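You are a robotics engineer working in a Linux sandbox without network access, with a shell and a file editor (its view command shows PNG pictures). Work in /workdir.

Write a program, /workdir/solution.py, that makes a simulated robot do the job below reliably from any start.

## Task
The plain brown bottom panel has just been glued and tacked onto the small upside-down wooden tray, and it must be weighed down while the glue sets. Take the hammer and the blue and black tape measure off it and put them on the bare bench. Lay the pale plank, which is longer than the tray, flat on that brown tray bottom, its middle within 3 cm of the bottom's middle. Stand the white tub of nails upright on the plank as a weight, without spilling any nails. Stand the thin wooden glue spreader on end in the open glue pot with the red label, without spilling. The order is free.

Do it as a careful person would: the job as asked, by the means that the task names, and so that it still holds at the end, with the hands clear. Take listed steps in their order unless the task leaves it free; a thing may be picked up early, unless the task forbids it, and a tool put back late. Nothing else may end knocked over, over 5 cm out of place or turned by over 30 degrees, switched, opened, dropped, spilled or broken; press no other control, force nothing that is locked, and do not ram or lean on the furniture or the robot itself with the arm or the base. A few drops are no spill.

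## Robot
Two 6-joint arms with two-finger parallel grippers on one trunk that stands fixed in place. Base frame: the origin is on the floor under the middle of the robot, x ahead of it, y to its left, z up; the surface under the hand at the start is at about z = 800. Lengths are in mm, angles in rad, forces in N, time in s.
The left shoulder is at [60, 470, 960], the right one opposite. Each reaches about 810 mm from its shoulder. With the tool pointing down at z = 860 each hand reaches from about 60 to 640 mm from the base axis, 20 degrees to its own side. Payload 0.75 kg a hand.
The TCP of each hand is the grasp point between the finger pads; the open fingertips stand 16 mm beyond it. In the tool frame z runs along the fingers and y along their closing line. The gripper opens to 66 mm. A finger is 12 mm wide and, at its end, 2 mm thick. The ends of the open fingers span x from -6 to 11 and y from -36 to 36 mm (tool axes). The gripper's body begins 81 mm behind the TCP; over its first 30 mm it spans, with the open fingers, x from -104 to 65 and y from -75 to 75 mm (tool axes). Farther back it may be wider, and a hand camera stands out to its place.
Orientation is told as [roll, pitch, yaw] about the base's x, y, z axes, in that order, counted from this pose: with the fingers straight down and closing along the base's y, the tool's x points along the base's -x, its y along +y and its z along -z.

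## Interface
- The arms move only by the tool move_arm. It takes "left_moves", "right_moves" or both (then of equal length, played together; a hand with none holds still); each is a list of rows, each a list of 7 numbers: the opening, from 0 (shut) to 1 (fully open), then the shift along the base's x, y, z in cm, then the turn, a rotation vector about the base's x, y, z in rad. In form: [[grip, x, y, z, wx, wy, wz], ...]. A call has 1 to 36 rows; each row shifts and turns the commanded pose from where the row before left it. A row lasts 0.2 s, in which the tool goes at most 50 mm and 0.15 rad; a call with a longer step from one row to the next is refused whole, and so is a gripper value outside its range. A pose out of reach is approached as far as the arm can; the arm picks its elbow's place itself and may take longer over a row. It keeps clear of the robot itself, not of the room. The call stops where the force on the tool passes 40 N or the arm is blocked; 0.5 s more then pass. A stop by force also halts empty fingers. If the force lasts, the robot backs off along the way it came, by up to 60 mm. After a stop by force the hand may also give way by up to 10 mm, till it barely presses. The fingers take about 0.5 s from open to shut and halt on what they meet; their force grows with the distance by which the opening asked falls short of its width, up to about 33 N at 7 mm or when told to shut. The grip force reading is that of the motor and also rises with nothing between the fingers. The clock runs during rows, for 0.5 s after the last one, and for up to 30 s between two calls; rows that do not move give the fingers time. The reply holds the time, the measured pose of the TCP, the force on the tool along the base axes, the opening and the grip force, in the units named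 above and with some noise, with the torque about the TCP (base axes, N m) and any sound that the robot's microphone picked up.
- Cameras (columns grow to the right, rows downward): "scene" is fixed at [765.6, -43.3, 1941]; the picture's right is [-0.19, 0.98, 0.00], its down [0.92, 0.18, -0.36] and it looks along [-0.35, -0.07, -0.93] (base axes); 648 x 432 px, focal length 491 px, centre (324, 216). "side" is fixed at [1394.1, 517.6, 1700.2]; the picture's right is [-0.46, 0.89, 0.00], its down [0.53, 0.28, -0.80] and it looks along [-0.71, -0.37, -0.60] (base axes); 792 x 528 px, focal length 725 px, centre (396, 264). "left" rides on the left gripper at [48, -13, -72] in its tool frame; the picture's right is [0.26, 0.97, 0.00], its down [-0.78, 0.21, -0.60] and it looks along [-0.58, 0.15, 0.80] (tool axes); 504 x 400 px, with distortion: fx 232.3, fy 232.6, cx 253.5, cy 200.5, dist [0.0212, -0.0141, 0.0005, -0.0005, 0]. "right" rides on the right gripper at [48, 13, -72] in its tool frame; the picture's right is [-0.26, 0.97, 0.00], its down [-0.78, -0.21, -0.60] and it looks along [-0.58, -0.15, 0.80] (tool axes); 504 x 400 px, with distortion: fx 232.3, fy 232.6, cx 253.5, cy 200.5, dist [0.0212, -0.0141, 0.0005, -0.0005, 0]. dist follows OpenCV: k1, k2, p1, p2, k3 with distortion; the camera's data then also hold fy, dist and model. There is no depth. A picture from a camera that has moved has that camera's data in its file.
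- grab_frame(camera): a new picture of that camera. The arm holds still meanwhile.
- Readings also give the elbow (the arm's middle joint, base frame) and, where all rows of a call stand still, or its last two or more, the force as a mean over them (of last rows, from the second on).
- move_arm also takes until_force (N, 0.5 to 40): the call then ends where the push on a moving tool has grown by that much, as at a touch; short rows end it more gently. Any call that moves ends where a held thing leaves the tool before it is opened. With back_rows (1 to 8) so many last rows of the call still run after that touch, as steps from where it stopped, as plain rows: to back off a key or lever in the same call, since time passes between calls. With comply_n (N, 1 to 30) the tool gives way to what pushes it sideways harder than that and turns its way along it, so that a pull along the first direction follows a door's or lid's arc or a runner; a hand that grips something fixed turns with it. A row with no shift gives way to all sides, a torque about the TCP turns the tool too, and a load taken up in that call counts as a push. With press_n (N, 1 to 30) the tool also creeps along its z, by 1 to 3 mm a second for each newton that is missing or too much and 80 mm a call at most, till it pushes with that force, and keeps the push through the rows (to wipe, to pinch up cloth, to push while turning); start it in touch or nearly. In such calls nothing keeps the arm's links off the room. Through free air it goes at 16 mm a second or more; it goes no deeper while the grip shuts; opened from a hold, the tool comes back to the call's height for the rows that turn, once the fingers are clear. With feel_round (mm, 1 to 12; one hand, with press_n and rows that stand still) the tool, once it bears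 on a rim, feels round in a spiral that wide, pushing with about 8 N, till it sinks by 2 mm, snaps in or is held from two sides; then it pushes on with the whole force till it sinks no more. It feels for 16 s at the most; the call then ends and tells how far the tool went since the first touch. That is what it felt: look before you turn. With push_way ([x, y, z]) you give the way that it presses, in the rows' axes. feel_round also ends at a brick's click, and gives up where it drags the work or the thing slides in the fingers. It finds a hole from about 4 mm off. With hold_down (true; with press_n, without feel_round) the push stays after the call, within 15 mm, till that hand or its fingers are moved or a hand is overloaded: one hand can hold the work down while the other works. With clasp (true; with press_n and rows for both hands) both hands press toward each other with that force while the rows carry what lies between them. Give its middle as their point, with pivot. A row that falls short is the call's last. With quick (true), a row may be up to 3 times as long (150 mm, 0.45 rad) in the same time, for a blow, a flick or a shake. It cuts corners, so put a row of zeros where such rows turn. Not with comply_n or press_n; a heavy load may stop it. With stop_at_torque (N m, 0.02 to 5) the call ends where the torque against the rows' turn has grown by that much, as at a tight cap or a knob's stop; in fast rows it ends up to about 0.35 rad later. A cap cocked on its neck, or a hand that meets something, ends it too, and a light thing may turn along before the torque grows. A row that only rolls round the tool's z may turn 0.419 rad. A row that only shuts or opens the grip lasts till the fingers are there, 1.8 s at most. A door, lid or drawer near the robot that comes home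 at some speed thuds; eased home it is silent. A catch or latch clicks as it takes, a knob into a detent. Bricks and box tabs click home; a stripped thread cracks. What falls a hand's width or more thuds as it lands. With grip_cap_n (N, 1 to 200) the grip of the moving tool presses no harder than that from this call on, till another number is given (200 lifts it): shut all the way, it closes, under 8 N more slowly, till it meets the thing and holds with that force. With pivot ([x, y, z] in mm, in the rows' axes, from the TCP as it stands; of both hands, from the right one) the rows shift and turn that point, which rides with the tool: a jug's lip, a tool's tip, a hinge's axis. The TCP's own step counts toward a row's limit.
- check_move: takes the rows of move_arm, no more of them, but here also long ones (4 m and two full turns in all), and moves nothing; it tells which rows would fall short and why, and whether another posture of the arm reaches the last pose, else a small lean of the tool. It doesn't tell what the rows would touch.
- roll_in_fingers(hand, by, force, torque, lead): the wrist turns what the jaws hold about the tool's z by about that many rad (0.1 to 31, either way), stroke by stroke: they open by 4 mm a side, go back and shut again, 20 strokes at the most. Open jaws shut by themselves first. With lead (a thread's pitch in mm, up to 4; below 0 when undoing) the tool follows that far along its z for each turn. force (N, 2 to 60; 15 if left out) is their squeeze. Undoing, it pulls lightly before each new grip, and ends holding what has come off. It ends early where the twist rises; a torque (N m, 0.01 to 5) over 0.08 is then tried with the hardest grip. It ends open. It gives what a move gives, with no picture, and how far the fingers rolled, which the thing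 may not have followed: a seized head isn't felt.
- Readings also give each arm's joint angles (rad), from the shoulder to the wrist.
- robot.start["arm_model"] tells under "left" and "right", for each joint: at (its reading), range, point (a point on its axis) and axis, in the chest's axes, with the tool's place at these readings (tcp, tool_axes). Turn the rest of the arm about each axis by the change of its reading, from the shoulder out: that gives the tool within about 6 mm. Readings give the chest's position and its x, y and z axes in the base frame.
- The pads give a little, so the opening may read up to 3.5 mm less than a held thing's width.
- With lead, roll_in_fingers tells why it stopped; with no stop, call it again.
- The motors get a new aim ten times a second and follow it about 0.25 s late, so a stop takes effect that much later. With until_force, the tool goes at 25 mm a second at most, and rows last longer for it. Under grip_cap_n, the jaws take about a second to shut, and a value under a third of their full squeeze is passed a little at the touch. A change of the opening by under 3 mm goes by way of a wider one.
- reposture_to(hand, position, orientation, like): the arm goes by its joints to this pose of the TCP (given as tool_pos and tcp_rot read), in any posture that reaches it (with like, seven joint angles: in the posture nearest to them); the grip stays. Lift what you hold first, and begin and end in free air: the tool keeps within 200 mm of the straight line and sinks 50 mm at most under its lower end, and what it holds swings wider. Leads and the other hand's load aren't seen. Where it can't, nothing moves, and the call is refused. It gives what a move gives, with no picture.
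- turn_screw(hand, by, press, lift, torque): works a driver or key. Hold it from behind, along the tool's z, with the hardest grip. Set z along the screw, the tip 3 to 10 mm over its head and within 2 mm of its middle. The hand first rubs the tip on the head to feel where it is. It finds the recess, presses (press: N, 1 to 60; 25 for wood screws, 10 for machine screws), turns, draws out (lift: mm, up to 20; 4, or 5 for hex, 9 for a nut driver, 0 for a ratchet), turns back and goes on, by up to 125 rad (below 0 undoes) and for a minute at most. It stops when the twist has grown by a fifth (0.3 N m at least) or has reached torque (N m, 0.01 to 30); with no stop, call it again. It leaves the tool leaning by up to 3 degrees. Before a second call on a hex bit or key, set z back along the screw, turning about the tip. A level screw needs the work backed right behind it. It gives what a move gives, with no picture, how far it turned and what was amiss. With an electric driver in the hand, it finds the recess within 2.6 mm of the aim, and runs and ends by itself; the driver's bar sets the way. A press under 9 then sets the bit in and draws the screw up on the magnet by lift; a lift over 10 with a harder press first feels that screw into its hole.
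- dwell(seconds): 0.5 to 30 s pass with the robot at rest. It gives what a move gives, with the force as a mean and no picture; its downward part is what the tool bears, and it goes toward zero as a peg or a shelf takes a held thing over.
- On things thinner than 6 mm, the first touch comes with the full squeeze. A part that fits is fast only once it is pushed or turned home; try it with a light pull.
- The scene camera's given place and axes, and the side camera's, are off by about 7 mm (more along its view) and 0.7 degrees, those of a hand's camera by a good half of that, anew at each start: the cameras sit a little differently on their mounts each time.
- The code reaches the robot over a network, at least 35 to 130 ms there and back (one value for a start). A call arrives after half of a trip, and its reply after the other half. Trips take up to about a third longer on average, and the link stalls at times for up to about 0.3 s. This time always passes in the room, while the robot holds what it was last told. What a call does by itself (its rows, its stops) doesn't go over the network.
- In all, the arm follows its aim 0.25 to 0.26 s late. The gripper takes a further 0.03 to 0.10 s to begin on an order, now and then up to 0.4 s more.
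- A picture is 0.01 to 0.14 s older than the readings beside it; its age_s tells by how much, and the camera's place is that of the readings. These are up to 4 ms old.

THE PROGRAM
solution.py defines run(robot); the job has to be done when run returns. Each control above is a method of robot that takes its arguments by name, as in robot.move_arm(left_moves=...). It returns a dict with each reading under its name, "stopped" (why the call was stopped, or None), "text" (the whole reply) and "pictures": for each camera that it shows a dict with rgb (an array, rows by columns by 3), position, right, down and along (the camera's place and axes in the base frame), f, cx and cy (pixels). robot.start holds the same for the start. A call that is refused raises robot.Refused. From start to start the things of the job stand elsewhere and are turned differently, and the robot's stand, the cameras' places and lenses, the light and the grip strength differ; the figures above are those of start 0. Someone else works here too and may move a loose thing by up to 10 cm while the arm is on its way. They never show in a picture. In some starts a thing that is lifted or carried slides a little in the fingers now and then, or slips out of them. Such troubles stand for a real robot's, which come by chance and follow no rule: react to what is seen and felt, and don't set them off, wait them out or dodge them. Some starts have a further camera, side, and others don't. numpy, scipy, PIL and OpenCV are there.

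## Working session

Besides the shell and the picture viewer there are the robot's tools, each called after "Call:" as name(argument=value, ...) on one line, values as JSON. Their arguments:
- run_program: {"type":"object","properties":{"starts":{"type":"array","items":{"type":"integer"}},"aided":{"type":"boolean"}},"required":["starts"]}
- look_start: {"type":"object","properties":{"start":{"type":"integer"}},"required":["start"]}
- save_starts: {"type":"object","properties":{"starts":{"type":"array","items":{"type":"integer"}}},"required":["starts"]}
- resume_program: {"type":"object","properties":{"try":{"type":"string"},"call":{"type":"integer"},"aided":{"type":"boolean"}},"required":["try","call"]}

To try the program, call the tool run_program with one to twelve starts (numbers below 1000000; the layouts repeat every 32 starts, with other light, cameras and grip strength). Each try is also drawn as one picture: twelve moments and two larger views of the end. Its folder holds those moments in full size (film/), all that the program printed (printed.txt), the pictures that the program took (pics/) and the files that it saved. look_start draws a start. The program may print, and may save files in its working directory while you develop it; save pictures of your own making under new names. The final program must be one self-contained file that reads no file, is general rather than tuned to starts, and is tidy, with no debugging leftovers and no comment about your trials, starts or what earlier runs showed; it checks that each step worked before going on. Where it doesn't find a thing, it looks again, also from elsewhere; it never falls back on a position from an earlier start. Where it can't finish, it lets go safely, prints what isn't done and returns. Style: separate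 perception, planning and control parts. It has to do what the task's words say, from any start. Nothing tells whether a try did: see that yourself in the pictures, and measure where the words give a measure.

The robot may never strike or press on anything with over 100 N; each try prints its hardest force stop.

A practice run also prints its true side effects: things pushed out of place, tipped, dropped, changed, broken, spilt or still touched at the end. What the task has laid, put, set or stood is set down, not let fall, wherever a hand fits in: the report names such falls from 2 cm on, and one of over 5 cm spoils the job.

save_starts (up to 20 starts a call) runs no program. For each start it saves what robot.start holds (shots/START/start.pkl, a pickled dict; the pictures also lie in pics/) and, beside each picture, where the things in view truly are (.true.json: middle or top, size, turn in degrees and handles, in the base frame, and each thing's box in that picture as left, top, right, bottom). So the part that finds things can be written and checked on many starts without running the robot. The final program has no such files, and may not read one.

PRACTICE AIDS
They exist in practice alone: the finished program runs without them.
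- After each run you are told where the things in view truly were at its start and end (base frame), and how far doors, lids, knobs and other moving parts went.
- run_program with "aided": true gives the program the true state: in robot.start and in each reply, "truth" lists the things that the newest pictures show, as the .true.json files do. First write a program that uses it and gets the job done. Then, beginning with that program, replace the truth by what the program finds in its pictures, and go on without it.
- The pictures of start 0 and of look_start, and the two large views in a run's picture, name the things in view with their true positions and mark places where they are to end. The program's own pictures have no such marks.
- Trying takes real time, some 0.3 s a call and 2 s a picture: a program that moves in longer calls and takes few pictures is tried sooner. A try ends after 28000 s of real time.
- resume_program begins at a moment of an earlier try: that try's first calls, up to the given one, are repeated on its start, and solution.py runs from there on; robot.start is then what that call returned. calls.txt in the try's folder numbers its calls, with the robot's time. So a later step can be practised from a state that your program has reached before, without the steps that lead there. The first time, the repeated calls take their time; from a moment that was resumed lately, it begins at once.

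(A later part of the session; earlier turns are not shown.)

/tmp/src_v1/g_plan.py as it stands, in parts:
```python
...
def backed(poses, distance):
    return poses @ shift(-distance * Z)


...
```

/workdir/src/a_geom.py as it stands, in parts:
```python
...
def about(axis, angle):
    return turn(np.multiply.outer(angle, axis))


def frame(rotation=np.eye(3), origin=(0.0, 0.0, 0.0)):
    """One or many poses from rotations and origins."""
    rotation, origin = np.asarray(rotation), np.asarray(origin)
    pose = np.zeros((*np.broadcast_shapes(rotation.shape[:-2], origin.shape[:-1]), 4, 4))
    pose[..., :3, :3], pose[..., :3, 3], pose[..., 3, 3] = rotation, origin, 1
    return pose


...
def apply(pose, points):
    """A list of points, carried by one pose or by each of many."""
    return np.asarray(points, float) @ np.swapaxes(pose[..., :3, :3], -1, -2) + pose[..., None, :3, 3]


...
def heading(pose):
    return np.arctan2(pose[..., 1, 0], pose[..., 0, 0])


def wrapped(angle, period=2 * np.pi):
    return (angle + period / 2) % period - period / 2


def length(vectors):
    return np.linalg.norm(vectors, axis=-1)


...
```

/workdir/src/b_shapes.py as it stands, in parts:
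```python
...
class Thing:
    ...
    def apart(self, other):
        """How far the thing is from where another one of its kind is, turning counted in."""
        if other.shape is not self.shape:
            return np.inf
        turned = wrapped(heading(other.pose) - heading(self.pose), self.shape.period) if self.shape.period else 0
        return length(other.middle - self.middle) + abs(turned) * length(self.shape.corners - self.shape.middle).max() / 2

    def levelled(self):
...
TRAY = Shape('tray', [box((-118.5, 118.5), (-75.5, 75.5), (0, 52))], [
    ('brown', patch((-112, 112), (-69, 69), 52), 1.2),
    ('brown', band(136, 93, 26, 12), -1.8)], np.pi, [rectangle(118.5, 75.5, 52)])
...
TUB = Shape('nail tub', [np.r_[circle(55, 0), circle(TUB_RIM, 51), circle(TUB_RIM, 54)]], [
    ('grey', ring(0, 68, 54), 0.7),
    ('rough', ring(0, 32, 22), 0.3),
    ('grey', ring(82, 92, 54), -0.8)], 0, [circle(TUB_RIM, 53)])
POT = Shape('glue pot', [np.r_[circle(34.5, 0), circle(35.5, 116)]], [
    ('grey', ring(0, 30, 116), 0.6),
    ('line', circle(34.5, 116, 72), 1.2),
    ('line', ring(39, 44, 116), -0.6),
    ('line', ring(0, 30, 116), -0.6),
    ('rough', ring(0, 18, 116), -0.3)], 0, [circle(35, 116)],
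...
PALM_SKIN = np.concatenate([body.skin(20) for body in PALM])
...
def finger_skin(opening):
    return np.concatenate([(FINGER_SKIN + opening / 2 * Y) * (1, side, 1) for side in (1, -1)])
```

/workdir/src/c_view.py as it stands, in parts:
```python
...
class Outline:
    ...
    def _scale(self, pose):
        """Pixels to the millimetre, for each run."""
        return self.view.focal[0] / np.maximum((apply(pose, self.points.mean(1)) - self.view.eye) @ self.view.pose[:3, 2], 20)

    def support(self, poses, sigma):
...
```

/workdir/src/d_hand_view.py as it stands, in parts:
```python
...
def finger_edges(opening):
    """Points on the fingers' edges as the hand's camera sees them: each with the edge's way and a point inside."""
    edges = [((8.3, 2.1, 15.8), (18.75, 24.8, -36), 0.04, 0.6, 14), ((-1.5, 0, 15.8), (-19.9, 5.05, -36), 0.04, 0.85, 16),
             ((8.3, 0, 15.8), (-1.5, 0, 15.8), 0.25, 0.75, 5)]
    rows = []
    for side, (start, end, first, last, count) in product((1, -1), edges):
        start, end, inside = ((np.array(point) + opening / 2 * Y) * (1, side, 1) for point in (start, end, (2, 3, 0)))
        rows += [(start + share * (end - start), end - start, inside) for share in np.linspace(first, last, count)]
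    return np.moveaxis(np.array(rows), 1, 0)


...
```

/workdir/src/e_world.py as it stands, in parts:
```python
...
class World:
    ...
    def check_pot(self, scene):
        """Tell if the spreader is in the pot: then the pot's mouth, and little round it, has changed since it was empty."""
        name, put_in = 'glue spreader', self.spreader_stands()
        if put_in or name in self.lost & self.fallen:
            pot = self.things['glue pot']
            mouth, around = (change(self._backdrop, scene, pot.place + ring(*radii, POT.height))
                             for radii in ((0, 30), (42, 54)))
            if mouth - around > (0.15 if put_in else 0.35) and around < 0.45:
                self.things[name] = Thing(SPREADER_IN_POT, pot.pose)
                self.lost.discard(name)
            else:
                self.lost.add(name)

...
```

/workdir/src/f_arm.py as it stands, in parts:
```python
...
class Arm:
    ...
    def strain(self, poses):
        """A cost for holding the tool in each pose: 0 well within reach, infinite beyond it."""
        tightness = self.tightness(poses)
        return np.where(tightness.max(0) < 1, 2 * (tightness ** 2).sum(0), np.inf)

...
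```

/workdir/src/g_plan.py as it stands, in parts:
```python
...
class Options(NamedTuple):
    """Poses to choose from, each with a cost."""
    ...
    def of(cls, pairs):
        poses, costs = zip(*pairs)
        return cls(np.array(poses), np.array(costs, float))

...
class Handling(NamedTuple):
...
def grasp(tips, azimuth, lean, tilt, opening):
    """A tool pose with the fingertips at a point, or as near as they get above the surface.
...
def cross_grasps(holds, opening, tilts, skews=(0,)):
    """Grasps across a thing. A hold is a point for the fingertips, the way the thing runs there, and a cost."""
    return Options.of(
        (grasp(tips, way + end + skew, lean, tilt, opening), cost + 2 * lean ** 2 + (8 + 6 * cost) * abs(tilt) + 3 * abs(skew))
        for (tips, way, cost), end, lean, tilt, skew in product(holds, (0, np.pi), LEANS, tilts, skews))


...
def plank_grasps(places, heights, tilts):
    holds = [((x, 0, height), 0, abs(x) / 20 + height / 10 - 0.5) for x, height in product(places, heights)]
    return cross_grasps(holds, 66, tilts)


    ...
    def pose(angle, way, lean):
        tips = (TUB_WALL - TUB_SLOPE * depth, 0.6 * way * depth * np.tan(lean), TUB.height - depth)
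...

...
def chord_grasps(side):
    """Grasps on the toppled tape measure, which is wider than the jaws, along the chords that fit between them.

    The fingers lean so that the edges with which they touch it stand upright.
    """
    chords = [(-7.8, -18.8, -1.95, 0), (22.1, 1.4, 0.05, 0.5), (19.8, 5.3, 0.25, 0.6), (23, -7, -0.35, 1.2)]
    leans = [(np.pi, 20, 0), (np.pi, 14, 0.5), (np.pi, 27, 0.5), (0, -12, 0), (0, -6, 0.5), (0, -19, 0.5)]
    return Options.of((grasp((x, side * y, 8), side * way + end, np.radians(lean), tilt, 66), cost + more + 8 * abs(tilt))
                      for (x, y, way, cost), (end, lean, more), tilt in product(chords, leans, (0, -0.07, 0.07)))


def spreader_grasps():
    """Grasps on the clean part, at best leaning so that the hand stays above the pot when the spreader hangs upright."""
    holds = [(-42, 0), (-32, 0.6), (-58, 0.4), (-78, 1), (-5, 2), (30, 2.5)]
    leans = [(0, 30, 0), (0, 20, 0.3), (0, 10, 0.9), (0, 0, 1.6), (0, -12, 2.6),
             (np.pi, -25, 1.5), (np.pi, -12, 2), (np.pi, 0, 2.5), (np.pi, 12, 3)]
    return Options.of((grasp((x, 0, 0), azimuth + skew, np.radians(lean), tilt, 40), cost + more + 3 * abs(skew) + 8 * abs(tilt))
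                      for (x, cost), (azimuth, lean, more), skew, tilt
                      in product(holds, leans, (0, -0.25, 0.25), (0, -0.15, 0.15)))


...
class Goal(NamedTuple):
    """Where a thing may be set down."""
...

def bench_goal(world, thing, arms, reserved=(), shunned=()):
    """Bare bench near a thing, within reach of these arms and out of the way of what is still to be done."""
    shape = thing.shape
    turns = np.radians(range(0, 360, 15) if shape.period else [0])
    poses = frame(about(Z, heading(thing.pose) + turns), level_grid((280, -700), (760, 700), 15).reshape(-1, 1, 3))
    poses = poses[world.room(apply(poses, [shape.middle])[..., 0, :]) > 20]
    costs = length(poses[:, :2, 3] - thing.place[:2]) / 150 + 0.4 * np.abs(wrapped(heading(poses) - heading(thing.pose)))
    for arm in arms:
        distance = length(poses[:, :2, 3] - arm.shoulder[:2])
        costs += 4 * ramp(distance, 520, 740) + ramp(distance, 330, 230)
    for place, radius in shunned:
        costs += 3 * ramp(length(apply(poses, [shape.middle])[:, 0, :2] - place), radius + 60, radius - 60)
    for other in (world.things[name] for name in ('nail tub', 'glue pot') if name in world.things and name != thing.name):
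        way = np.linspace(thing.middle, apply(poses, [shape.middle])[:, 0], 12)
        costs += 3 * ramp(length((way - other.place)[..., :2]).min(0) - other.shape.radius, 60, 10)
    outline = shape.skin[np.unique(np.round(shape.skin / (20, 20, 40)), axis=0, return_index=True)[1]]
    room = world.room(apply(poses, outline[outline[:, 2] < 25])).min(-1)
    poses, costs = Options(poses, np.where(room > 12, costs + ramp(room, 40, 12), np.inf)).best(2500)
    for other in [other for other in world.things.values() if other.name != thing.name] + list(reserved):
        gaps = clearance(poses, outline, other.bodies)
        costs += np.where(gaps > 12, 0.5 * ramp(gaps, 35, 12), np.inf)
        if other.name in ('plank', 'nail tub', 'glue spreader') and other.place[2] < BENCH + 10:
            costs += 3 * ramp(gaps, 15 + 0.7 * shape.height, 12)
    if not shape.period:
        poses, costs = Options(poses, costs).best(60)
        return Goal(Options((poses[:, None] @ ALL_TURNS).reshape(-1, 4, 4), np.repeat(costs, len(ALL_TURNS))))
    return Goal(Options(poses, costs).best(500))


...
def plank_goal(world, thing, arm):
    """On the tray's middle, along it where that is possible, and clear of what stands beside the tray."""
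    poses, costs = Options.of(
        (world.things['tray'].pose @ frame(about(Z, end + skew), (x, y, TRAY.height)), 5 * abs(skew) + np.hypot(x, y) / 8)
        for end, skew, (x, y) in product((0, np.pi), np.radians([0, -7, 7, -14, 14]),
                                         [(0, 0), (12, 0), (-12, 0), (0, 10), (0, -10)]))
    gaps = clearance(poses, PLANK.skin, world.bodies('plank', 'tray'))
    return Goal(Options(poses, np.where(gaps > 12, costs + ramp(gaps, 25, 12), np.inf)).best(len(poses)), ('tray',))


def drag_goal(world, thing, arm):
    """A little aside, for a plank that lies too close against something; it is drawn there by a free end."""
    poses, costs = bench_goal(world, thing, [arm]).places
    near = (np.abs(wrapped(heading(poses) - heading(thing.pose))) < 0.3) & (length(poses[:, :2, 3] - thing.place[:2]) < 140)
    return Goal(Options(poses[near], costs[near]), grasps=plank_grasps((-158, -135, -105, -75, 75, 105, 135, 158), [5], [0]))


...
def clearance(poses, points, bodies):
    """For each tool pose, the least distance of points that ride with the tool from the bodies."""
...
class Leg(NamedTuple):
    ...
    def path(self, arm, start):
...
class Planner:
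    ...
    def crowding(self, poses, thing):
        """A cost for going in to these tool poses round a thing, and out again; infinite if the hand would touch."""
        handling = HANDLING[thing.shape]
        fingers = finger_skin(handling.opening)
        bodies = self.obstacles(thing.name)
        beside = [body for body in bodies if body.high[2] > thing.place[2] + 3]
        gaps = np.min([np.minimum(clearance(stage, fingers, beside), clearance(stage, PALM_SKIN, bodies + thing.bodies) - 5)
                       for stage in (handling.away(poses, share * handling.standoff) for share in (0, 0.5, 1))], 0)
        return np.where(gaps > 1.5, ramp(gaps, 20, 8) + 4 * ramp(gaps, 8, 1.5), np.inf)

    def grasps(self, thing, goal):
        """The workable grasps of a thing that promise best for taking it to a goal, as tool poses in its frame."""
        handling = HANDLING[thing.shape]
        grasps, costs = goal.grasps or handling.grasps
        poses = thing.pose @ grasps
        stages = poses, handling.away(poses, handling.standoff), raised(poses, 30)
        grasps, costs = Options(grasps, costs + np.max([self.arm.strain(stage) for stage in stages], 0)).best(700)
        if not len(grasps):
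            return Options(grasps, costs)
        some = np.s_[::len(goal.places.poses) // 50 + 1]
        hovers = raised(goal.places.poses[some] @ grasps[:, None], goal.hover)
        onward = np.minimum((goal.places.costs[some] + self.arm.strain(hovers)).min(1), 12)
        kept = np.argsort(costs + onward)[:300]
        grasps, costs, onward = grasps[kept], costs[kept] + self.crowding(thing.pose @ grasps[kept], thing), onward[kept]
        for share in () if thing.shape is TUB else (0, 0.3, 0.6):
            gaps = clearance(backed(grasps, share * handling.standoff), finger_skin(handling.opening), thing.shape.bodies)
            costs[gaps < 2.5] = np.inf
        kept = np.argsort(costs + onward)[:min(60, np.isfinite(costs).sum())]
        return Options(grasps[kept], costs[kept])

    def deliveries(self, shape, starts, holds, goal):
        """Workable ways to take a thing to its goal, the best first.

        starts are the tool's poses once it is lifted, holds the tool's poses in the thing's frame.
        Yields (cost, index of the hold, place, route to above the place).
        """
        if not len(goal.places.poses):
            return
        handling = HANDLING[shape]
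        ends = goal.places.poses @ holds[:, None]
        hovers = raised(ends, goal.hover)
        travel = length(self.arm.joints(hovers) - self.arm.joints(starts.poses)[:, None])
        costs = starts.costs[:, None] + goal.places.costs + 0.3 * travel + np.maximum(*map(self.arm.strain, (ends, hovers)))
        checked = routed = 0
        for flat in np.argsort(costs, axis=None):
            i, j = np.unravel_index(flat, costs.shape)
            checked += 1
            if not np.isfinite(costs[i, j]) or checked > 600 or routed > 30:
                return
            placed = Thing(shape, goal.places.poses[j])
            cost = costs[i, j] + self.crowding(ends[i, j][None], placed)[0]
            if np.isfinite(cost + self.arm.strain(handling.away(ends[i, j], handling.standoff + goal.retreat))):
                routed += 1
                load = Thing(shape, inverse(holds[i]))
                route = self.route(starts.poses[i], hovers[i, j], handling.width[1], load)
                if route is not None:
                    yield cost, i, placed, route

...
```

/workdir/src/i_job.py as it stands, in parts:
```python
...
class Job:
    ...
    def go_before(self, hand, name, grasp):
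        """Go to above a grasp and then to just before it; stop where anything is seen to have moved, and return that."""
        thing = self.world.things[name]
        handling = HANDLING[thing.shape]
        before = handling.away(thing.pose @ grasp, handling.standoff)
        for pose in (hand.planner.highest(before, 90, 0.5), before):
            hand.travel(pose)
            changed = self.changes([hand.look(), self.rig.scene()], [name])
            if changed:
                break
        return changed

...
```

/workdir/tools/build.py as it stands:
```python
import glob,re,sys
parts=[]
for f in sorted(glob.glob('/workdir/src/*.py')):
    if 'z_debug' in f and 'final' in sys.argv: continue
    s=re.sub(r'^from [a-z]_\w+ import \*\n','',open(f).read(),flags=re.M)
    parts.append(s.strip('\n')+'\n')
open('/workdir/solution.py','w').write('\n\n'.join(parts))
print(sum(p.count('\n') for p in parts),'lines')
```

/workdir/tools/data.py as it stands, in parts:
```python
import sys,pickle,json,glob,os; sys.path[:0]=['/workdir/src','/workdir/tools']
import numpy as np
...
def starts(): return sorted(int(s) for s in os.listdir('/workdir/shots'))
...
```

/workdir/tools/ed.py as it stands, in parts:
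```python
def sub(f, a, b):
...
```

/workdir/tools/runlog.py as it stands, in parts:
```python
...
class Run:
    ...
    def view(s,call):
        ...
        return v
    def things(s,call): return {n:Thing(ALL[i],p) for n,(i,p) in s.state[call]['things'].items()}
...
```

```bash
cd /workdir; cp -r src src_030; cat > /tmp/e.py <<'E'
import sys; sys.path.insert(0,'/workdir/tools')
from ed import sub
sub('b_shapes.py',"""        return length(other.middle - self.middle) + abs(turned) * length(self.shape.corners - self.shape.middle).max() / 2
""","""        lever = length(self.shape.corners - self.shape.middle).max() / 2
        return length(other.middle - self.middle) + abs(turned) * lever
""")
sub('c_view.py',"""        return self.view.focal[0] / np.maximum((apply(pose, self.points.mean(1)) - self.view.eye) @ self.view.pose[:3, 2], 20)
""","""        depths = (apply(pose, self.points.mean(1)) - self.view.eye) @ self.view.pose[:3, 2]
        return self.view.focal[0] / np.maximum(depths, 20)
""")
sub('d_hand_view.py',"""0.04, 0.6, 14), ((-1.5, 0, 15.8), (-19.9""","""0.04, 0.6, 14),
             ((-1.5, 0, 15.8), (-19.9""")
sub('e_world.py',"""Tell if the spreader is in the pot: then the pot's mouth, and little round it, has changed since it was empty.""",
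"""Tell if the spreader is in the pot: then the mouth, and little round it, has changed since it was empty.""")
sub('g_plan.py',"""        (grasp(tips, way + end + skew, lean, tilt, opening), cost + 2""","""        (grasp(tips, way + end + skew, lean, tilt, opening),
         cost + 2""")
sub('g_plan.py',"""    return Options.of((grasp((x, side * y, 8), side * way + end, np.radians(lean), tilt, 66), cost + more + 8 * abs(tilt))
                      for (x, y, way, cost)""","""    return Options.of(
        (grasp((x, side * y, 8), side * way + end, np.radians(lean), tilt, 66), cost + more + 8 * abs(tilt))
        for (x, y, way, cost)""")
sub('g_plan.py',"""at best leaning so that the hand stays above the pot when the spreader hangs upright.""","""at best leaning so that the hand stays above the pot once the spreader is upright.""")
sub('g_plan.py',"""    return Options.of((grasp((x, 0, 0), azimuth + skew, np.radians(lean), tilt, 40), cost + more + 3 * abs(skew) + 8 * abs(tilt))
                      for (x, cost), (azimuth, lean, more), skew, tilt
                      in product(holds, leans, (0, -0.25, 0.25), (0, -0.15, 0.15)))""","""    return Options.of(
        (grasp((x, 0, 0), azimuth + skew, np.radians(lean), tilt, 40), cost + more + 3 * abs(skew) + 8 * abs(tilt))
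        for (x, cost), (azimuth, lean, more), skew, tilt in product(holds, leans, (0, -0.25, 0.25), (0, -0.15, 0.15)))""")
sub('g_plan.py',"""    costs = length(poses[:, :2, 3] - thing.place[:2]) / 150 + 0.4 * np.abs(wrapped(heading(poses) - heading(thing.pose)))
""","""    distances, swings = displacement(thing, poses)
    costs = distances / 150 + 0.4 * swings
""")
sub('g_plan.py',"""def bench_goal(""",'''def displacement(thing, poses):
    """How far a thing has to be shifted, and how far turned, to get into each of these poses on the bench."""
    return length(poses[:, :2, 3] - thing.place[:2]), np.abs(wrapped(heading(poses) - heading(thing.pose)))


def bench_goal(''')
sub('g_plan.py',"""    for other in (world.things[name] for name in ('nail tub', 'glue pot') if name in world.things and name != thing.name):
""","""    others = [other for other in world.things.values() if other.name != thing.name]
    for other in (other for other in others if other.shape in (TUB, POT)):
""")
sub('g_plan.py',"""    for other in [other for other in world.things.values() if other.name != thing.name] + list(reserved):""","""    for other in others + list(reserved):""")
sub('g_plan.py',"""        (world.things['tray'].pose @ frame(about(Z, end + skew), (x, y, TRAY.height)), 5 * abs(skew) + np.hypot(x, y) / 8)
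""","""        (tray.pose @ frame(about(Z, end + skew), (x, y, TRAY.height)), 5 * abs(skew) + np.hypot(x, y) / 8)
""")
sub('g_plan.py','''clear of what stands beside the tray."""
''','''clear of what stands beside the tray."""
    tray = world.things['tray']
''')
sub('g_plan.py',"""    near = (np.abs(wrapped(heading(poses) - heading(thing.pose))) < 0.3) & (length(poses[:, :2, 3] - thing.place[:2]) < 140)
    return Goal(Options(poses[near], costs[near]), grasps=plank_grasps((-158, -135, -105, -75, 75, 105, 135, 158), [5], [0]))
""","""    distances, swings = displacement(thing, poses)
    near = (distances < 140) & (swings < 0.3)
    by_an_end = plank_grasps((-158, -135, -105, -75, 75, 105, 135, 158), [5], [0])
    return Goal(Options(poses[near], costs[near]), grasps=by_an_end)
""")
sub('g_plan.py',"""        gaps = np.min([np.minimum(clearance(stage, fingers, beside), clearance(stage, PALM_SKIN, bodies + thing.bodies) - 5)
                       for stage in (handling.away(poses, share * handling.standoff) for share in (0, 0.5, 1))], 0)
""","""        stages = [handling.away(poses, share * handling.standoff) for share in (0, 0.5, 1)]
        gaps = np.min([clearance(stage, fingers, beside) for stage in stages]
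                      + [clearance(stage, PALM_SKIN, bodies + thing.bodies) - 5 for stage in stages], 0)
""")
sub('g_plan.py',"""        grasps, costs, onward = grasps[kept], costs[kept] + self.crowding(thing.pose @ grasps[kept], thing), onward[kept]
        for share in () if thing.shape is TUB else (0, 0.3, 0.6):
            gaps = clearance(backed(grasps, share * handling.standoff), finger_skin(handling.opening), thing.shape.bodies)
            costs[gaps < 2.5] = np.inf
""","""        grasps, onward = grasps[kept], onward[kept]
        costs = costs[kept] + self.crowding(thing.pose @ grasps, thing)
        for share in () if thing.shape is TUB else (0, 0.3, 0.6):
            stage = backed(grasps, share * handling.standoff)
            costs[clearance(stage, finger_skin(handling.opening), thing.shape.bodies) < 2.5] = np.inf
""")
sub('g_plan.py',"""        costs = starts.costs[:, None] + goal.places.costs + 0.3 * travel + np.maximum(*map(self.arm.strain, (ends, hovers)))
""","""        strain = np.maximum(self.arm.strain(ends), self.arm.strain(hovers))
        costs = starts.costs[:, None] + goal.places.costs + 0.3 * travel + strain
""")
sub('i_job.py',"""Go to above a grasp and then to just before it; stop where anything is seen to have moved, and return that.""","""Go to above a grasp and then to just before it. Stops where anything is seen to have moved; returns that.""")
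E
python3 /tmp/e.py;  awk 'length>120{print FILENAME":"FNR": "length": "$0}' src/[a-i]*.py; python3 tools/build.py; python3 -c "import solution"
```

```text
2081 lines
```

Call:
run_program(starts=[181,182,184,185,187,189,190,191,145,146,147,148], aided=true)

```text
start 181: the program ran to its end; ended at 515 s after 275 calls; force stops 0; side effects: none; picture: runs/031_start181/film.png
truly, at the start (base frame, mm): tape measure middle [460.0, -80.0, 885.0], turned 90.0 degrees; concrete bench top [930.0, 60.0, 800.0], turned 90.0 degrees; hammer middle [535.0, -68.0, 863.0], turned 90.0 degrees; plank middle [274.0, -79.0, 810.0], turned 90.0 degrees; tray bottom middle [510.0, -20.0, 849.0], turned 90.0 degrees; nail tub middle [489.0, 216.0, 827.0], turned -152.0 degrees; glue spreader middle [454.0, 455.0, 805.0], turned 141.0 degrees; glue pot top [284.0, 224.0, 804.0], turned -38.0 degrees; glue pot middle [284.0, 224.0, 858.0], turned -38.0 degrees; tray frame middle [510.0, -20.0, 823.0], turned 90.0 degrees; twig middle [672.0, 281.0, 801.0], turned 29.0 degrees; glue pot lid middle [650.0, 450.0, 805.0], turned 90.0 degrees; dry leaf middle [618.0, -380.0, 805.0], turned 26.0 degrees
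truly, at the end (base frame, mm): tape measure middle [507.0, -273.0, 833.0], turned 90.0 degrees; concrete bench top [930.0, 60.0, 800.0], turned 90.0 degrees; hammer middle [414.0, -311.0, 811.0], turned 95.0 degrees; plank middle [511.0, -31.0, 862.0], turned 76.0 degrees; tray bottom middle [510.0, -20.0, 849.0], turned 90.0 degrees; nail tub middle [515.0, -29.0, 899.0], turned -140.0 degrees; glue spreader middle [301.0, 225.0, 898.0], turned -12.0 degrees; glue pot top [284.0, 224.0, 804.0], turned -38.0 degrees; timber block middle [350.0, 800.0, 822.0], turned 95.0 degrees; sanding block middle [310.0, -570.0, 815.0], turned 98.0 degrees; short slat middle [300.0, -950.0, 806.0], turned 86.0 degrees
t247 Not where it was: plank
t408 Setback: the glue spreader has swung in the fingers
t515 cpu 158 calls 276

start 182: the program ran to its end; ended at 455 s after 264 calls; force stops 0; side effects: none; picture: runs/031_start182/film.png
truly, at the start (base frame, mm): tape measure middle [407.0, -100.0, 885.0], turned 90.0 degrees; concrete bench top [930.0, 10.0, 800.0], turned 90.0 degrees; hammer middle [482.0, -88.0, 863.0], turned 90.0 degrees; plank middle [278.0, -117.0, 810.0], turned 90.0 degrees; tray bottom middle [457.0, -40.0, 849.0], turned 90.0 degrees; nail tub middle [490.0, 179.0, 827.0], turned -91.0 degrees; glue spreader middle [432.0, 430.0, 805.0], turned 162.0 degrees; glue pot top [349.0, 152.0, 804.0], turned -146.0 degrees; glue pot middle [349.0, 152.0, 858.0], turned -146.0 degrees; tray frame middle [457.0, -40.0, 823.0], turned 90.0 degrees
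truly, at the end (base frame, mm): tape measure middle [509.0, -325.0, 833.0], turned 90.0 degrees; concrete bench top [930.0, 10.0, 800.0], turned 90.0 degrees; hammer middle [394.0, -330.0, 811.0], turned 90.0 degrees; plank middle [457.0, -43.0, 862.0], turned 90.0 degrees; tray bottom middle [457.0, -40.0, 849.0], turned 90.0 degrees; nail tub middle [455.0, -42.0, 899.0], turned -89.0 degrees; glue spreader middle [367.0, 140.0, 905.0], turned -38.0 degrees; glue pot top [349.0, 152.0, 804.0], turned -146.0 degrees; sanding block middle [310.0, -620.0, 815.0], turned 98.0 degrees; short slat middle [300.0, -1000.0, 806.0], turned 86.0 degrees
t455 cpu 124 calls 265

start 184: the program ran to its end; ended at 409 s after 223 calls; force stops 0; side effects: none; picture: runs/031_start184/film.png
truly, at the start (base frame, mm): tape measure middle [412.0, -53.0, 885.0], turned 88.0 degrees; concrete bench top [930.0, 60.0, 800.0], turned 90.0 degrees; hammer middle [498.0, -38.0, 863.0], turned 90.0 degrees; plank middle [270.0, 50.0, 810.0], turned 90.0 degrees; tray bottom middle [473.0, 10.0, 849.0], turned 90.0 degrees; nail tub middle [515.0, 303.0, 827.0], turned 83.0 degrees; glue spreader middle [278.0, 494.0, 805.0], turned 96.0 degrees; glue pot top [371.0, 226.0, 804.0], turned -138.0 degrees; glue pot middle [371.0, 226.0, 858.0], turned -138.0 degrees; tray frame middle [473.0, 10.0, 823.0], turned 90.0 degrees; glue pot lid middle [650.0, 450.0, 805.0], turned 90.0 degrees
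truly, at the end (base frame, mm): tape measure middle [453.0, -263.0, 833.0], turned 88.0 degrees; hammer middle [356.0, -274.0, 811.0], turned 100.0 degrees; plank middle [472.0, 10.0, 862.0], turned 83.0 degrees; tray bottom middle [473.0, 10.0, 849.0], turned 90.0 degrees; nail tub middle [471.0, 6.0, 899.0], turned 58.0 degrees; glue spreader middle [380.0, 213.0, 898.0], turned -59.0 degrees; glue pot top [371.0, 226.0, 804.0], turned -138.0 degrees; timber block middle [350.0, 800.0, 822.0], turned 95.0 degrees; short slat middle [300.0, -950.0, 806.0], turned 86.0 degrees; sanding block middle [310.0, -570.0, 815.0], turned 98.0 degrees; short slat middle [370.0, -955.0, 806.0], turned 93.0 degrees
t409 cpu 118 calls 224

start 185: the program ran to its end; ended at 504 s after 272 calls; force stops 0; side effects: none; picture: runs/031_start185/film.png
truly, at the start (base frame, mm): tape measure middle [457.0, -196.0, 885.0], turned 88.0 degrees; concrete bench top [930.0, 60.0, 800.0], turned 90.0 degrees; hammer middle [535.0, -189.0, 863.0], turned 90.0 degrees; plank middle [375.0, -152.0, 810.0], turned 90.0 degrees; tray bottom middle [510.0, -141.0, 849.0], turned 90.0 degrees; nail tub middle [535.0, 97.0, 827.0], turned -174.0 degrees; glue spreader middle [417.0, 150.0, 805.0], turned -97.0 degrees; glue pot middle [308.0, 191.0, 858.0], turned -48.0 degrees; tray frame middle [510.0, -141.0, 823.0], turned 90.0 degrees
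truly, at the end (base frame, mm): tape measure middle [362.0, -415.0, 833.0], turned 86.0 degrees; concrete bench top [930.0, 60.0, 800.0], turned 90.0 degrees; hammer middle [589.0, -449.0, 811.0], turned 105.0 degrees; plank middle [509.0, -151.0, 862.0], turned 104.0 degrees; tray bottom middle [510.0, -141.0, 849.0], turned 90.0 degrees; nail tub middle [514.0, -144.0, 899.0], turned 125.0 degrees; glue spreader middle [291.0, 185.0, 897.0], turned -142.0 degrees; glue pot top [308.0, 191.0, 804.0], turned -48.0 degrees; timber block middle [350.0, 800.0, 822.0], turned 95.0 degrees; short slat middle [300.0, -950.0, 806.0], turned 86.0 degrees; sanding block middle [310.0, -570.0, 815.0], turned 98.0 degrees; short slat middle [370.0, -955.0, 806.0], turned 93.0 degrees
t503 cpu 150 calls 273

start 187: the program ran to its end; ended at 468 s after 269 calls; force stops 0; side effects: none; picture: runs/031_start187/film.png
truly, at the start (base frame, mm): tape measure middle [461.0, -148.0, 885.0], turned 90.0 degrees; concrete bench top [930.0, 110.0, 800.0], turned 90.0 degrees; hammer middle [536.0, -136.0, 863.0], turned 90.0 degrees; plank middle [279.0, -66.0, 810.0], turned 90.0 degrees; tray bottom middle [510.0, -88.0, 849.0], turned 90.0 degrees; nail tub middle [519.0, 228.0, 827.0], turned 84.0 degrees; glue spreader middle [336.0, 323.0, 805.0], turned -142.0 degrees; glue pot top [386.0, 192.0, 804.0], turned 0.0 degrees; glue pot middle [386.0, 192.0, 858.0], turned 0.0 degrees; tray frame middle [510.0, -88.0, 823.0], turned 90.0 degrees; twig middle [672.0, 213.0, 801.0], turned 29.0 degrees; dry leaf middle [619.0, -330.0, 805.0], turned 26.0 degrees; sanding block middle [310.0, -520.0, 815.0], turned 98.0 degrees
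truly, at the end (base frame, mm): tape measure middle [472.0, -342.0, 833.0], turned 90.0 degrees; hammer middle [362.0, -334.0, 811.0], turned 75.0 degrees; plank middle [512.0, -86.0, 862.0], turned 90.0 degrees; tray bottom middle [510.0, -88.0, 849.0], turned 90.0 degrees; nail tub middle [511.0, -89.0, 899.0], turned 24.0 degrees; glue spreader middle [381.0, 172.0, 906.0], turned -103.0 degrees; glue pot top [386.0, 192.0, 804.0], turned 0.0 degrees; timber block middle [350.0, 850.0, 822.0], turned 95.0 degrees; short slat middle [300.0, -900.0, 806.0], turned 86.0 degrees; short slat middle [370.0, -905.0, 806.0], turned 93.0 degrees; sanding block middle [310.0, -520.0, 815.0], turned 98.0 degrees
t468 cpu 145 calls 270

start 189: the program ran to its end; ended at 449 s after 267 calls; force stops 0; side effects: none; picture: runs/031_start189/film.png
truly, at the start (base frame, mm): tape measure middle [452.0, -87.0, 885.0], turned 99.0 degrees; concrete bench top [930.0, 60.0, 800.0], turned 90.0 degrees; hammer middle [535.0, -79.0, 863.0], turned 90.0 degrees; plank middle [332.0, 60.0, 810.0], turned 90.0 degrees; tray bottom middle [510.0, -31.0, 849.0], turned 90.0 degrees; nail tub middle [512.0, 190.0, 827.0], turned -93.0 degrees; glue spreader middle [398.0, 519.0, 805.0], turned -38.0 degrees; glue pot top [387.0, 330.0, 804.0], turned -118.0 degrees; glue pot middle [387.0, 330.0, 858.0], turned -118.0 degrees; tray frame middle [480.0, -635.0, 823.0], turned 94.0 degrees; sanding block middle [310.0, -570.0, 815.0], turned 98.0 degrees; long slat middle [445.0, -910.0, 806.0], turned 88.0 degrees; long slat middle [520.0, -915.0, 806.0], turned 92.0 degrees; short slat middle [370.0, -955.0, 806.0], turned 93.0 degrees; short slat middle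 [300.0, -950.0, 806.0], turned 86.0 degrees; dry leaf middle [655.0, -572.0, 803.0], turned 33.0 degrees
truly, at the end (base frame, mm): tape measure middle [458.0, -271.0, 833.0], turned 100.0 degrees; hammer middle [350.0, -268.0, 811.0], turned 96.0 degrees; plank middle [510.0, -31.0, 862.0], turned 90.0 degrees; tray bottom middle [510.0, -31.0, 849.0], turned 90.0 degrees; nail tub middle [514.0, -33.0, 899.0], turned -81.0 degrees; glue spreader middle [404.0, 318.0, 905.0], turned -45.0 degrees; glue pot top [387.0, 330.0, 804.0], turned -118.0 degrees; timber block middle [350.0, 800.0, 822.0], turned 95.0 degrees; sanding block middle [310.0, -570.0, 815.0], turned 98.0 degrees; short slat middle [300.0, -950.0, 806.0], turned 86.0 degrees; short slat middle [370.0, -955.0, 806.0], turned 93.0 degrees
t449 cpu 131 calls 268

start 190: the program ran to its end; ended at 574 s after 328 calls; force stops 0; side effects: none; picture: runs/031_start190/film.png
truly, at the start (base frame, mm): tape measure middle [456.0, -153.0, 885.0], turned 83.0 degrees; concrete bench top [930.0, 110.0, 800.0], turned 90.0 degrees; hammer middle [536.0, -153.0, 863.0], turned 90.0 degrees; plank middle [381.0, -149.0, 810.0], turned 90.0 degrees; tray bottom middle [510.0, -105.0, 849.0], turned 90.0 degrees; nail tub middle [535.0, 104.0, 827.0], turned 97.0 degrees; glue spreader middle [361.0, 408.0, 805.0], turned 14.0 degrees; glue pot top [453.0, 268.0, 804.0], turned 68.0 degrees; short slat middle [300.0, -900.0, 806.0], turned 86.0 degrees; long slat middle [445.0, -860.0, 806.0], turned 88.0 degrees; short slat middle [370.0, -905.0, 806.0], turned 93.0 degrees; tray frame middle [480.0, -585.0, 823.0], turned 94.0 degrees; sanding block middle [310.0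, -520.0, 815.0], turned 98.0 degrees; long slat middle [520.0, -865.0, 806.0], turned 92.0 degrees; glue pot middle [453.0, 268.0, 858.0], turned 68.0 degrees; tray frame middle [510.0, -105.0, 823.0], turned 90.0 degrees
truly, at the end (base frame, mm): tape measure middle [543.0, -345.0, 833.0], turned 55.0 degrees; concrete bench top [930.0, 110.0, 800.0], turned 90.0 degrees; hammer middle [374.0, -410.0, 811.0], turned 16.0 degrees; plank middle [510.0, -106.0, 862.0], turned 90.0 degrees; tray bottom middle [510.0, -105.0, 849.0], turned 90.0 degrees; nail tub middle [507.0, -104.0, 899.0], turned 43.0 degrees; glue spreader middle [469.0, 257.0, 906.0], turned -37.0 degrees; glue pot top [453.0, 268.0, 804.0], turned 68.0 degrees; short slat middle [300.0, -900.0, 806.0], turned 86.0 degrees; short slat middle [370.0, -905.0, 806.0], turned 93.0 degrees; sanding block middle [310.0, -520.0, 815.0], turned 98.0 degrees
t233 Not where it was: glue spreader
t574 cpu 169 calls 329

start 191: the program ran to its end; ended at 506 s after 301 calls; force stops 0; side effects: none; picture: runs/031_start191/film.png
truly, at the start (base frame, mm): tape measure middle [391.0, 0.0, 885.0], turned 90.0 degrees; concrete bench top [930.0, 110.0, 800.0], turned 90.0 degrees; hammer middle [466.0, 12.0, 863.0], turned 90.0 degrees; plank middle [310.0, -15.0, 810.0], turned 90.0 degrees; tray bottom middle [441.0, 60.0, 849.0], turned 90.0 degrees; nail tub middle [425.0, 288.0, 827.0], turned -12.0 degrees; glue spreader middle [433.0, 453.0, 805.0], turned -142.0 degrees; glue pot top [276.0, 359.0, 804.0], turned -124.0 degrees; glue pot middle [276.0, 359.0, 858.0], turned -124.0 degrees; tray frame middle [441.0, 60.0, 823.0], turned 90.0 degrees; glue pot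 lid middle [650.0, 500.0, 805.0], turned 90.0 degrees
truly, at the end (base frame, mm): tape measure middle [524.0, -246.0, 833.0], turned 90.0 degrees; concrete bench top [930.0, 110.0, 800.0], turned 90.0 degrees; hammer middle [581.0, 286.0, 811.0], turned 104.0 degrees; plank middle [439.0, 62.0, 862.0], turned 90.0 degrees; tray bottom middle [441.0, 60.0, 849.0], turned 90.0 degrees; nail tub middle [439.0, 59.0, 899.0], turned -45.0 degrees; glue spreader middle [284.0, 345.0, 898.0], turned -62.0 degrees; glue pot top [276.0, 359.0, 804.0], turned -124.0 degrees; timber block middle [350.0, 850.0, 822.0], turned 95.0 degrees; short slat middle [300.0, -900.0, 806.0], turned 86.0 degrees; sanding block middle [310.0, -520.0, 815.0], turned 98.0 degrees; short slat middle [370.0, -905.0, 806.0], turned 93.0 degrees
t409 Setback: the glue spreader slipped out of the fingers
t506 cpu 137 calls 302

start 145: the program ran to its end; ended at 575 s after 295 calls; force stops 0; side effects: none; picture: runs/031_start145/film.png
truly, at the start (base frame, mm): tape measure middle [460.0, -128.0, 885.0], turned 90.0 degrees; concrete bench top [930.0, 60.0, 800.0], turned 90.0 degrees; hammer middle [535.0, -116.0, 863.0], turned 90.0 degrees; plank middle [374.0, -147.0, 810.0], turned 90.0 degrees; tray bottom middle [510.0, -68.0, 849.0], turned 90.0 degrees; nail tub middle [483.0, 169.0, 827.0], turned -70.0 degrees; glue spreader middle [359.0, 474.0, 805.0], turned 35.0 degrees; glue pot top [261.0, 148.0, 804.0], turned -2.0 degrees; glue pot middle [261.0, 148.0, 858.0], turned -2.0 degrees; tray frame middle [510.0, -68.0, 823.0], turned 90.0 degrees; dry leaf middle [618.0, -380.0, 805.0], turned 26.0 degrees
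truly, at the end (base frame, mm): tape measure middle [434.0, -404.0, 834.0], turned -70.0 degrees; concrete bench top [930.0, 60.0, 800.0], turned 90.0 degrees; hammer middle [580.0, -405.0, 811.0], turned 110.0 degrees; plank middle [511.0, -80.0, 862.0], turned 76.0 degrees; tray bottom middle [510.0, -68.0, 849.0], turned 90.0 degrees; nail tub middle [517.0, -77.0, 899.0], turned -45.0 degrees; glue spreader middle [266.0, 133.0, 898.0], turned -84.0 degrees; glue pot top [261.0, 148.0, 804.0], turned -2.0 degrees; sanding block middle [310.0, -570.0, 815.0], turned 98.0 degrees; short slat middle [300.0, -950.0, 806.0], turned 86.0 degrees; short slat middle [370.0, -955.0, 806.0], turned 93.0 degrees
t123 Setback: the tape measure slipped out of the fingers
t328 Setback: the plank slipped out of the fingers
t575 cpu 176 calls 296

start 146: the program ran to its end; ended at 399 s after 224 calls; force stops 0; side effects: none; picture: runs/031_start146/film.png
truly, at the start (base frame, mm): tape measure middle [460.0, -154.0, 885.0], turned 90.0 degrees; concrete bench top [930.0, 60.0, 800.0], turned 90.0 degrees; hammer middle [535.0, -142.0, 863.0], turned 90.0 degrees; plank middle [325.0, -76.0, 810.0], turned 90.0 degrees; tray bottom middle [510.0, -94.0, 849.0], turned 90.0 degrees; nail tub middle [560.0, 186.0, 827.0], turned -99.0 degrees; glue spreader middle [339.0, 458.0, 805.0], turned 171.0 degrees; glue pot top [349.0, 197.0, 804.0], turned -171.0 degrees; glue pot middle [349.0, 197.0, 858.0], turned -171.0 degrees; tray frame middle [510.0, -94.0, 823.0], turned 90.0 degrees
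truly, at the end (base frame, mm): tape measure middle [542.0, -364.0, 833.0], turned 90.0 degrees; concrete bench top [930.0, 60.0, 800.0], turned 90.0 degrees; hammer middle [401.0, -382.0, 811.0], turned 67.0 degrees; plank middle [511.0, -93.0, 862.0], turned 90.0 degrees; tray bottom middle [510.0, -94.0, 849.0], turned 90.0 degrees; nail tub middle [516.0, -96.0, 899.0], turned -140.0 degrees; glue spreader middle [365.0, 184.0, 904.0], turned -43.0 degrees; glue pot top [349.0, 197.0, 804.0], turned -171.0 degrees; timber block middle [350.0, 800.0, 822.0], turned 95.0 degrees; sanding block middle [310.0, -570.0, 815.0], turned 98.0 degrees; short slat middle [300.0, -950.0, 806.0], turned 86.0 degrees; short slat middle [370.0, -955.0, 806.0], turned 93.0 degrees
truly, parts that move: pincers handle turns from 0 (shut) to 32 (open) degrees: 25 at the start, 25 to 25 on the way, 25 at the end
t399 cpu 117 calls 225

start 147: the program ran to its end; ended at 433 s after 233 calls; force stops 0; side effects: none; picture: runs/031_start147/film.png
truly, at the start (base frame, mm): tape measure middle [457.0, -259.0, 885.0], turned 86.0 degrees; concrete bench top [930.0, 10.0, 800.0], turned 90.0 degrees; hammer middle [536.0, -261.0, 863.0], turned 90.0 degrees; plank middle [376.0, -154.0, 810.0], turned 90.0 degrees; tray bottom middle [510.0, -213.0, 849.0], turned 90.0 degrees; nail tub middle [544.0, 43.0, 827.0], turned 71.0 degrees; glue spreader middle [496.0, 283.0, 805.0], turned 92.0 degrees; glue pot top [285.0, 26.0, 804.0], turned -124.0 degrees; glue pot middle [285.0, 26.0, 858.0], turned -124.0 degrees; tray frame middle [510.0, -213.0, 823.0], turned 90.0 degrees; twig middle [672.0, 88.0, 801.0], turned 29.0 degrees
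truly, at the end (base frame, mm): tape measure middle [466.0, -455.0, 833.0], turned 86.0 degrees; concrete bench top [930.0, 10.0, 800.0], turned 90.0 degrees; hammer middle [380.0, -477.0, 811.0], turned 90.0 degrees; plank middle [510.0, -212.0, 862.0], turned 90.0 degrees; tray bottom middle [510.0, -213.0, 849.0], turned 90.0 degrees; nail tub middle [520.0, -206.0, 899.0], turned 31.0 degrees; glue spreader middle [293.0, 11.0, 898.0], turned -69.0 degrees; glue pot top [285.0, 26.0, 804.0], turned -124.0 degrees; timber block middle [350.0, 750.0, 822.0], turned 95.0 degrees; sanding block middle [310.0, -620.0, 815.0], turned 98.0 degrees; short slat middle [300.0, -1000.0, 806.0], turned 86.0 degrees
t433 cpu 124 calls 234

start 148: the program ran to its end; ended at 412 s after 228 calls; force stops 0; side effects: none; picture: runs/031_start148/film.png
truly, at the start (base frame, mm): tape measure middle [450.0, -133.0, 885.0], turned 93.0 degrees; concrete bench top [930.0, 60.0, 800.0], turned 90.0 degrees; hammer middle [535.0, -114.0, 863.0], turned 90.0 degrees; plank middle [286.0, -109.0, 810.0], turned 90.0 degrees; tray bottom middle [510.0, -66.0, 849.0], turned 90.0 degrees; nail tub middle [575.0, 198.0, 827.0], turned -168.0 degrees; glue spreader middle [301.0, 348.0, 805.0], turned 158.0 degrees; glue pot top [269.0, 226.0, 804.0], turned 113.0 degrees; glue pot middle [269.0, 226.0, 858.0], turned 113.0 degrees; tray frame middle [510.0, -66.0, 823.0], turned 90.0 degrees; twig middle [672.0, 235.0, 801.0], turned 29.0 degrees
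truly, at the end (base frame, mm): tape measure middle [539.0, -350.0, 833.0], turned 94.0 degrees; concrete bench top [930.0, 60.0, 800.0], turned 90.0 degrees; hammer middle [400.0, -359.0, 811.0], turned 85.0 degrees; plank middle [510.0, -64.0, 862.0], turned 90.0 degrees; tray bottom middle [510.0, -66.0, 849.0], turned 90.0 degrees; nail tub middle [512.0, -74.0, 899.0], turned -161.0 degrees; glue spreader middle [269.0, 210.0, 898.0], turned -86.0 degrees; glue pot top [269.0, 226.0, 804.0], turned 113.0 degrees; sanding block middle [310.0, -570.0, 815.0], turned 98.0 degrees; short slat middle [300.0, -950.0, 806.0], turned 86.0 degrees; short slat middle [370.0, -955.0, 806.0], turned 93.0 degrees
t412 cpu 113 calls 229
```

```bash
cd /workdir; python3 tools/build.py final; grep -n "truth\|open(\|pickle\|_say" solution.py; python3 -c "import solution"; md5sum solution.py
```

```text
1970 lines
30fbfcc65d5f028774daee37b3c583c5  solution.py
```

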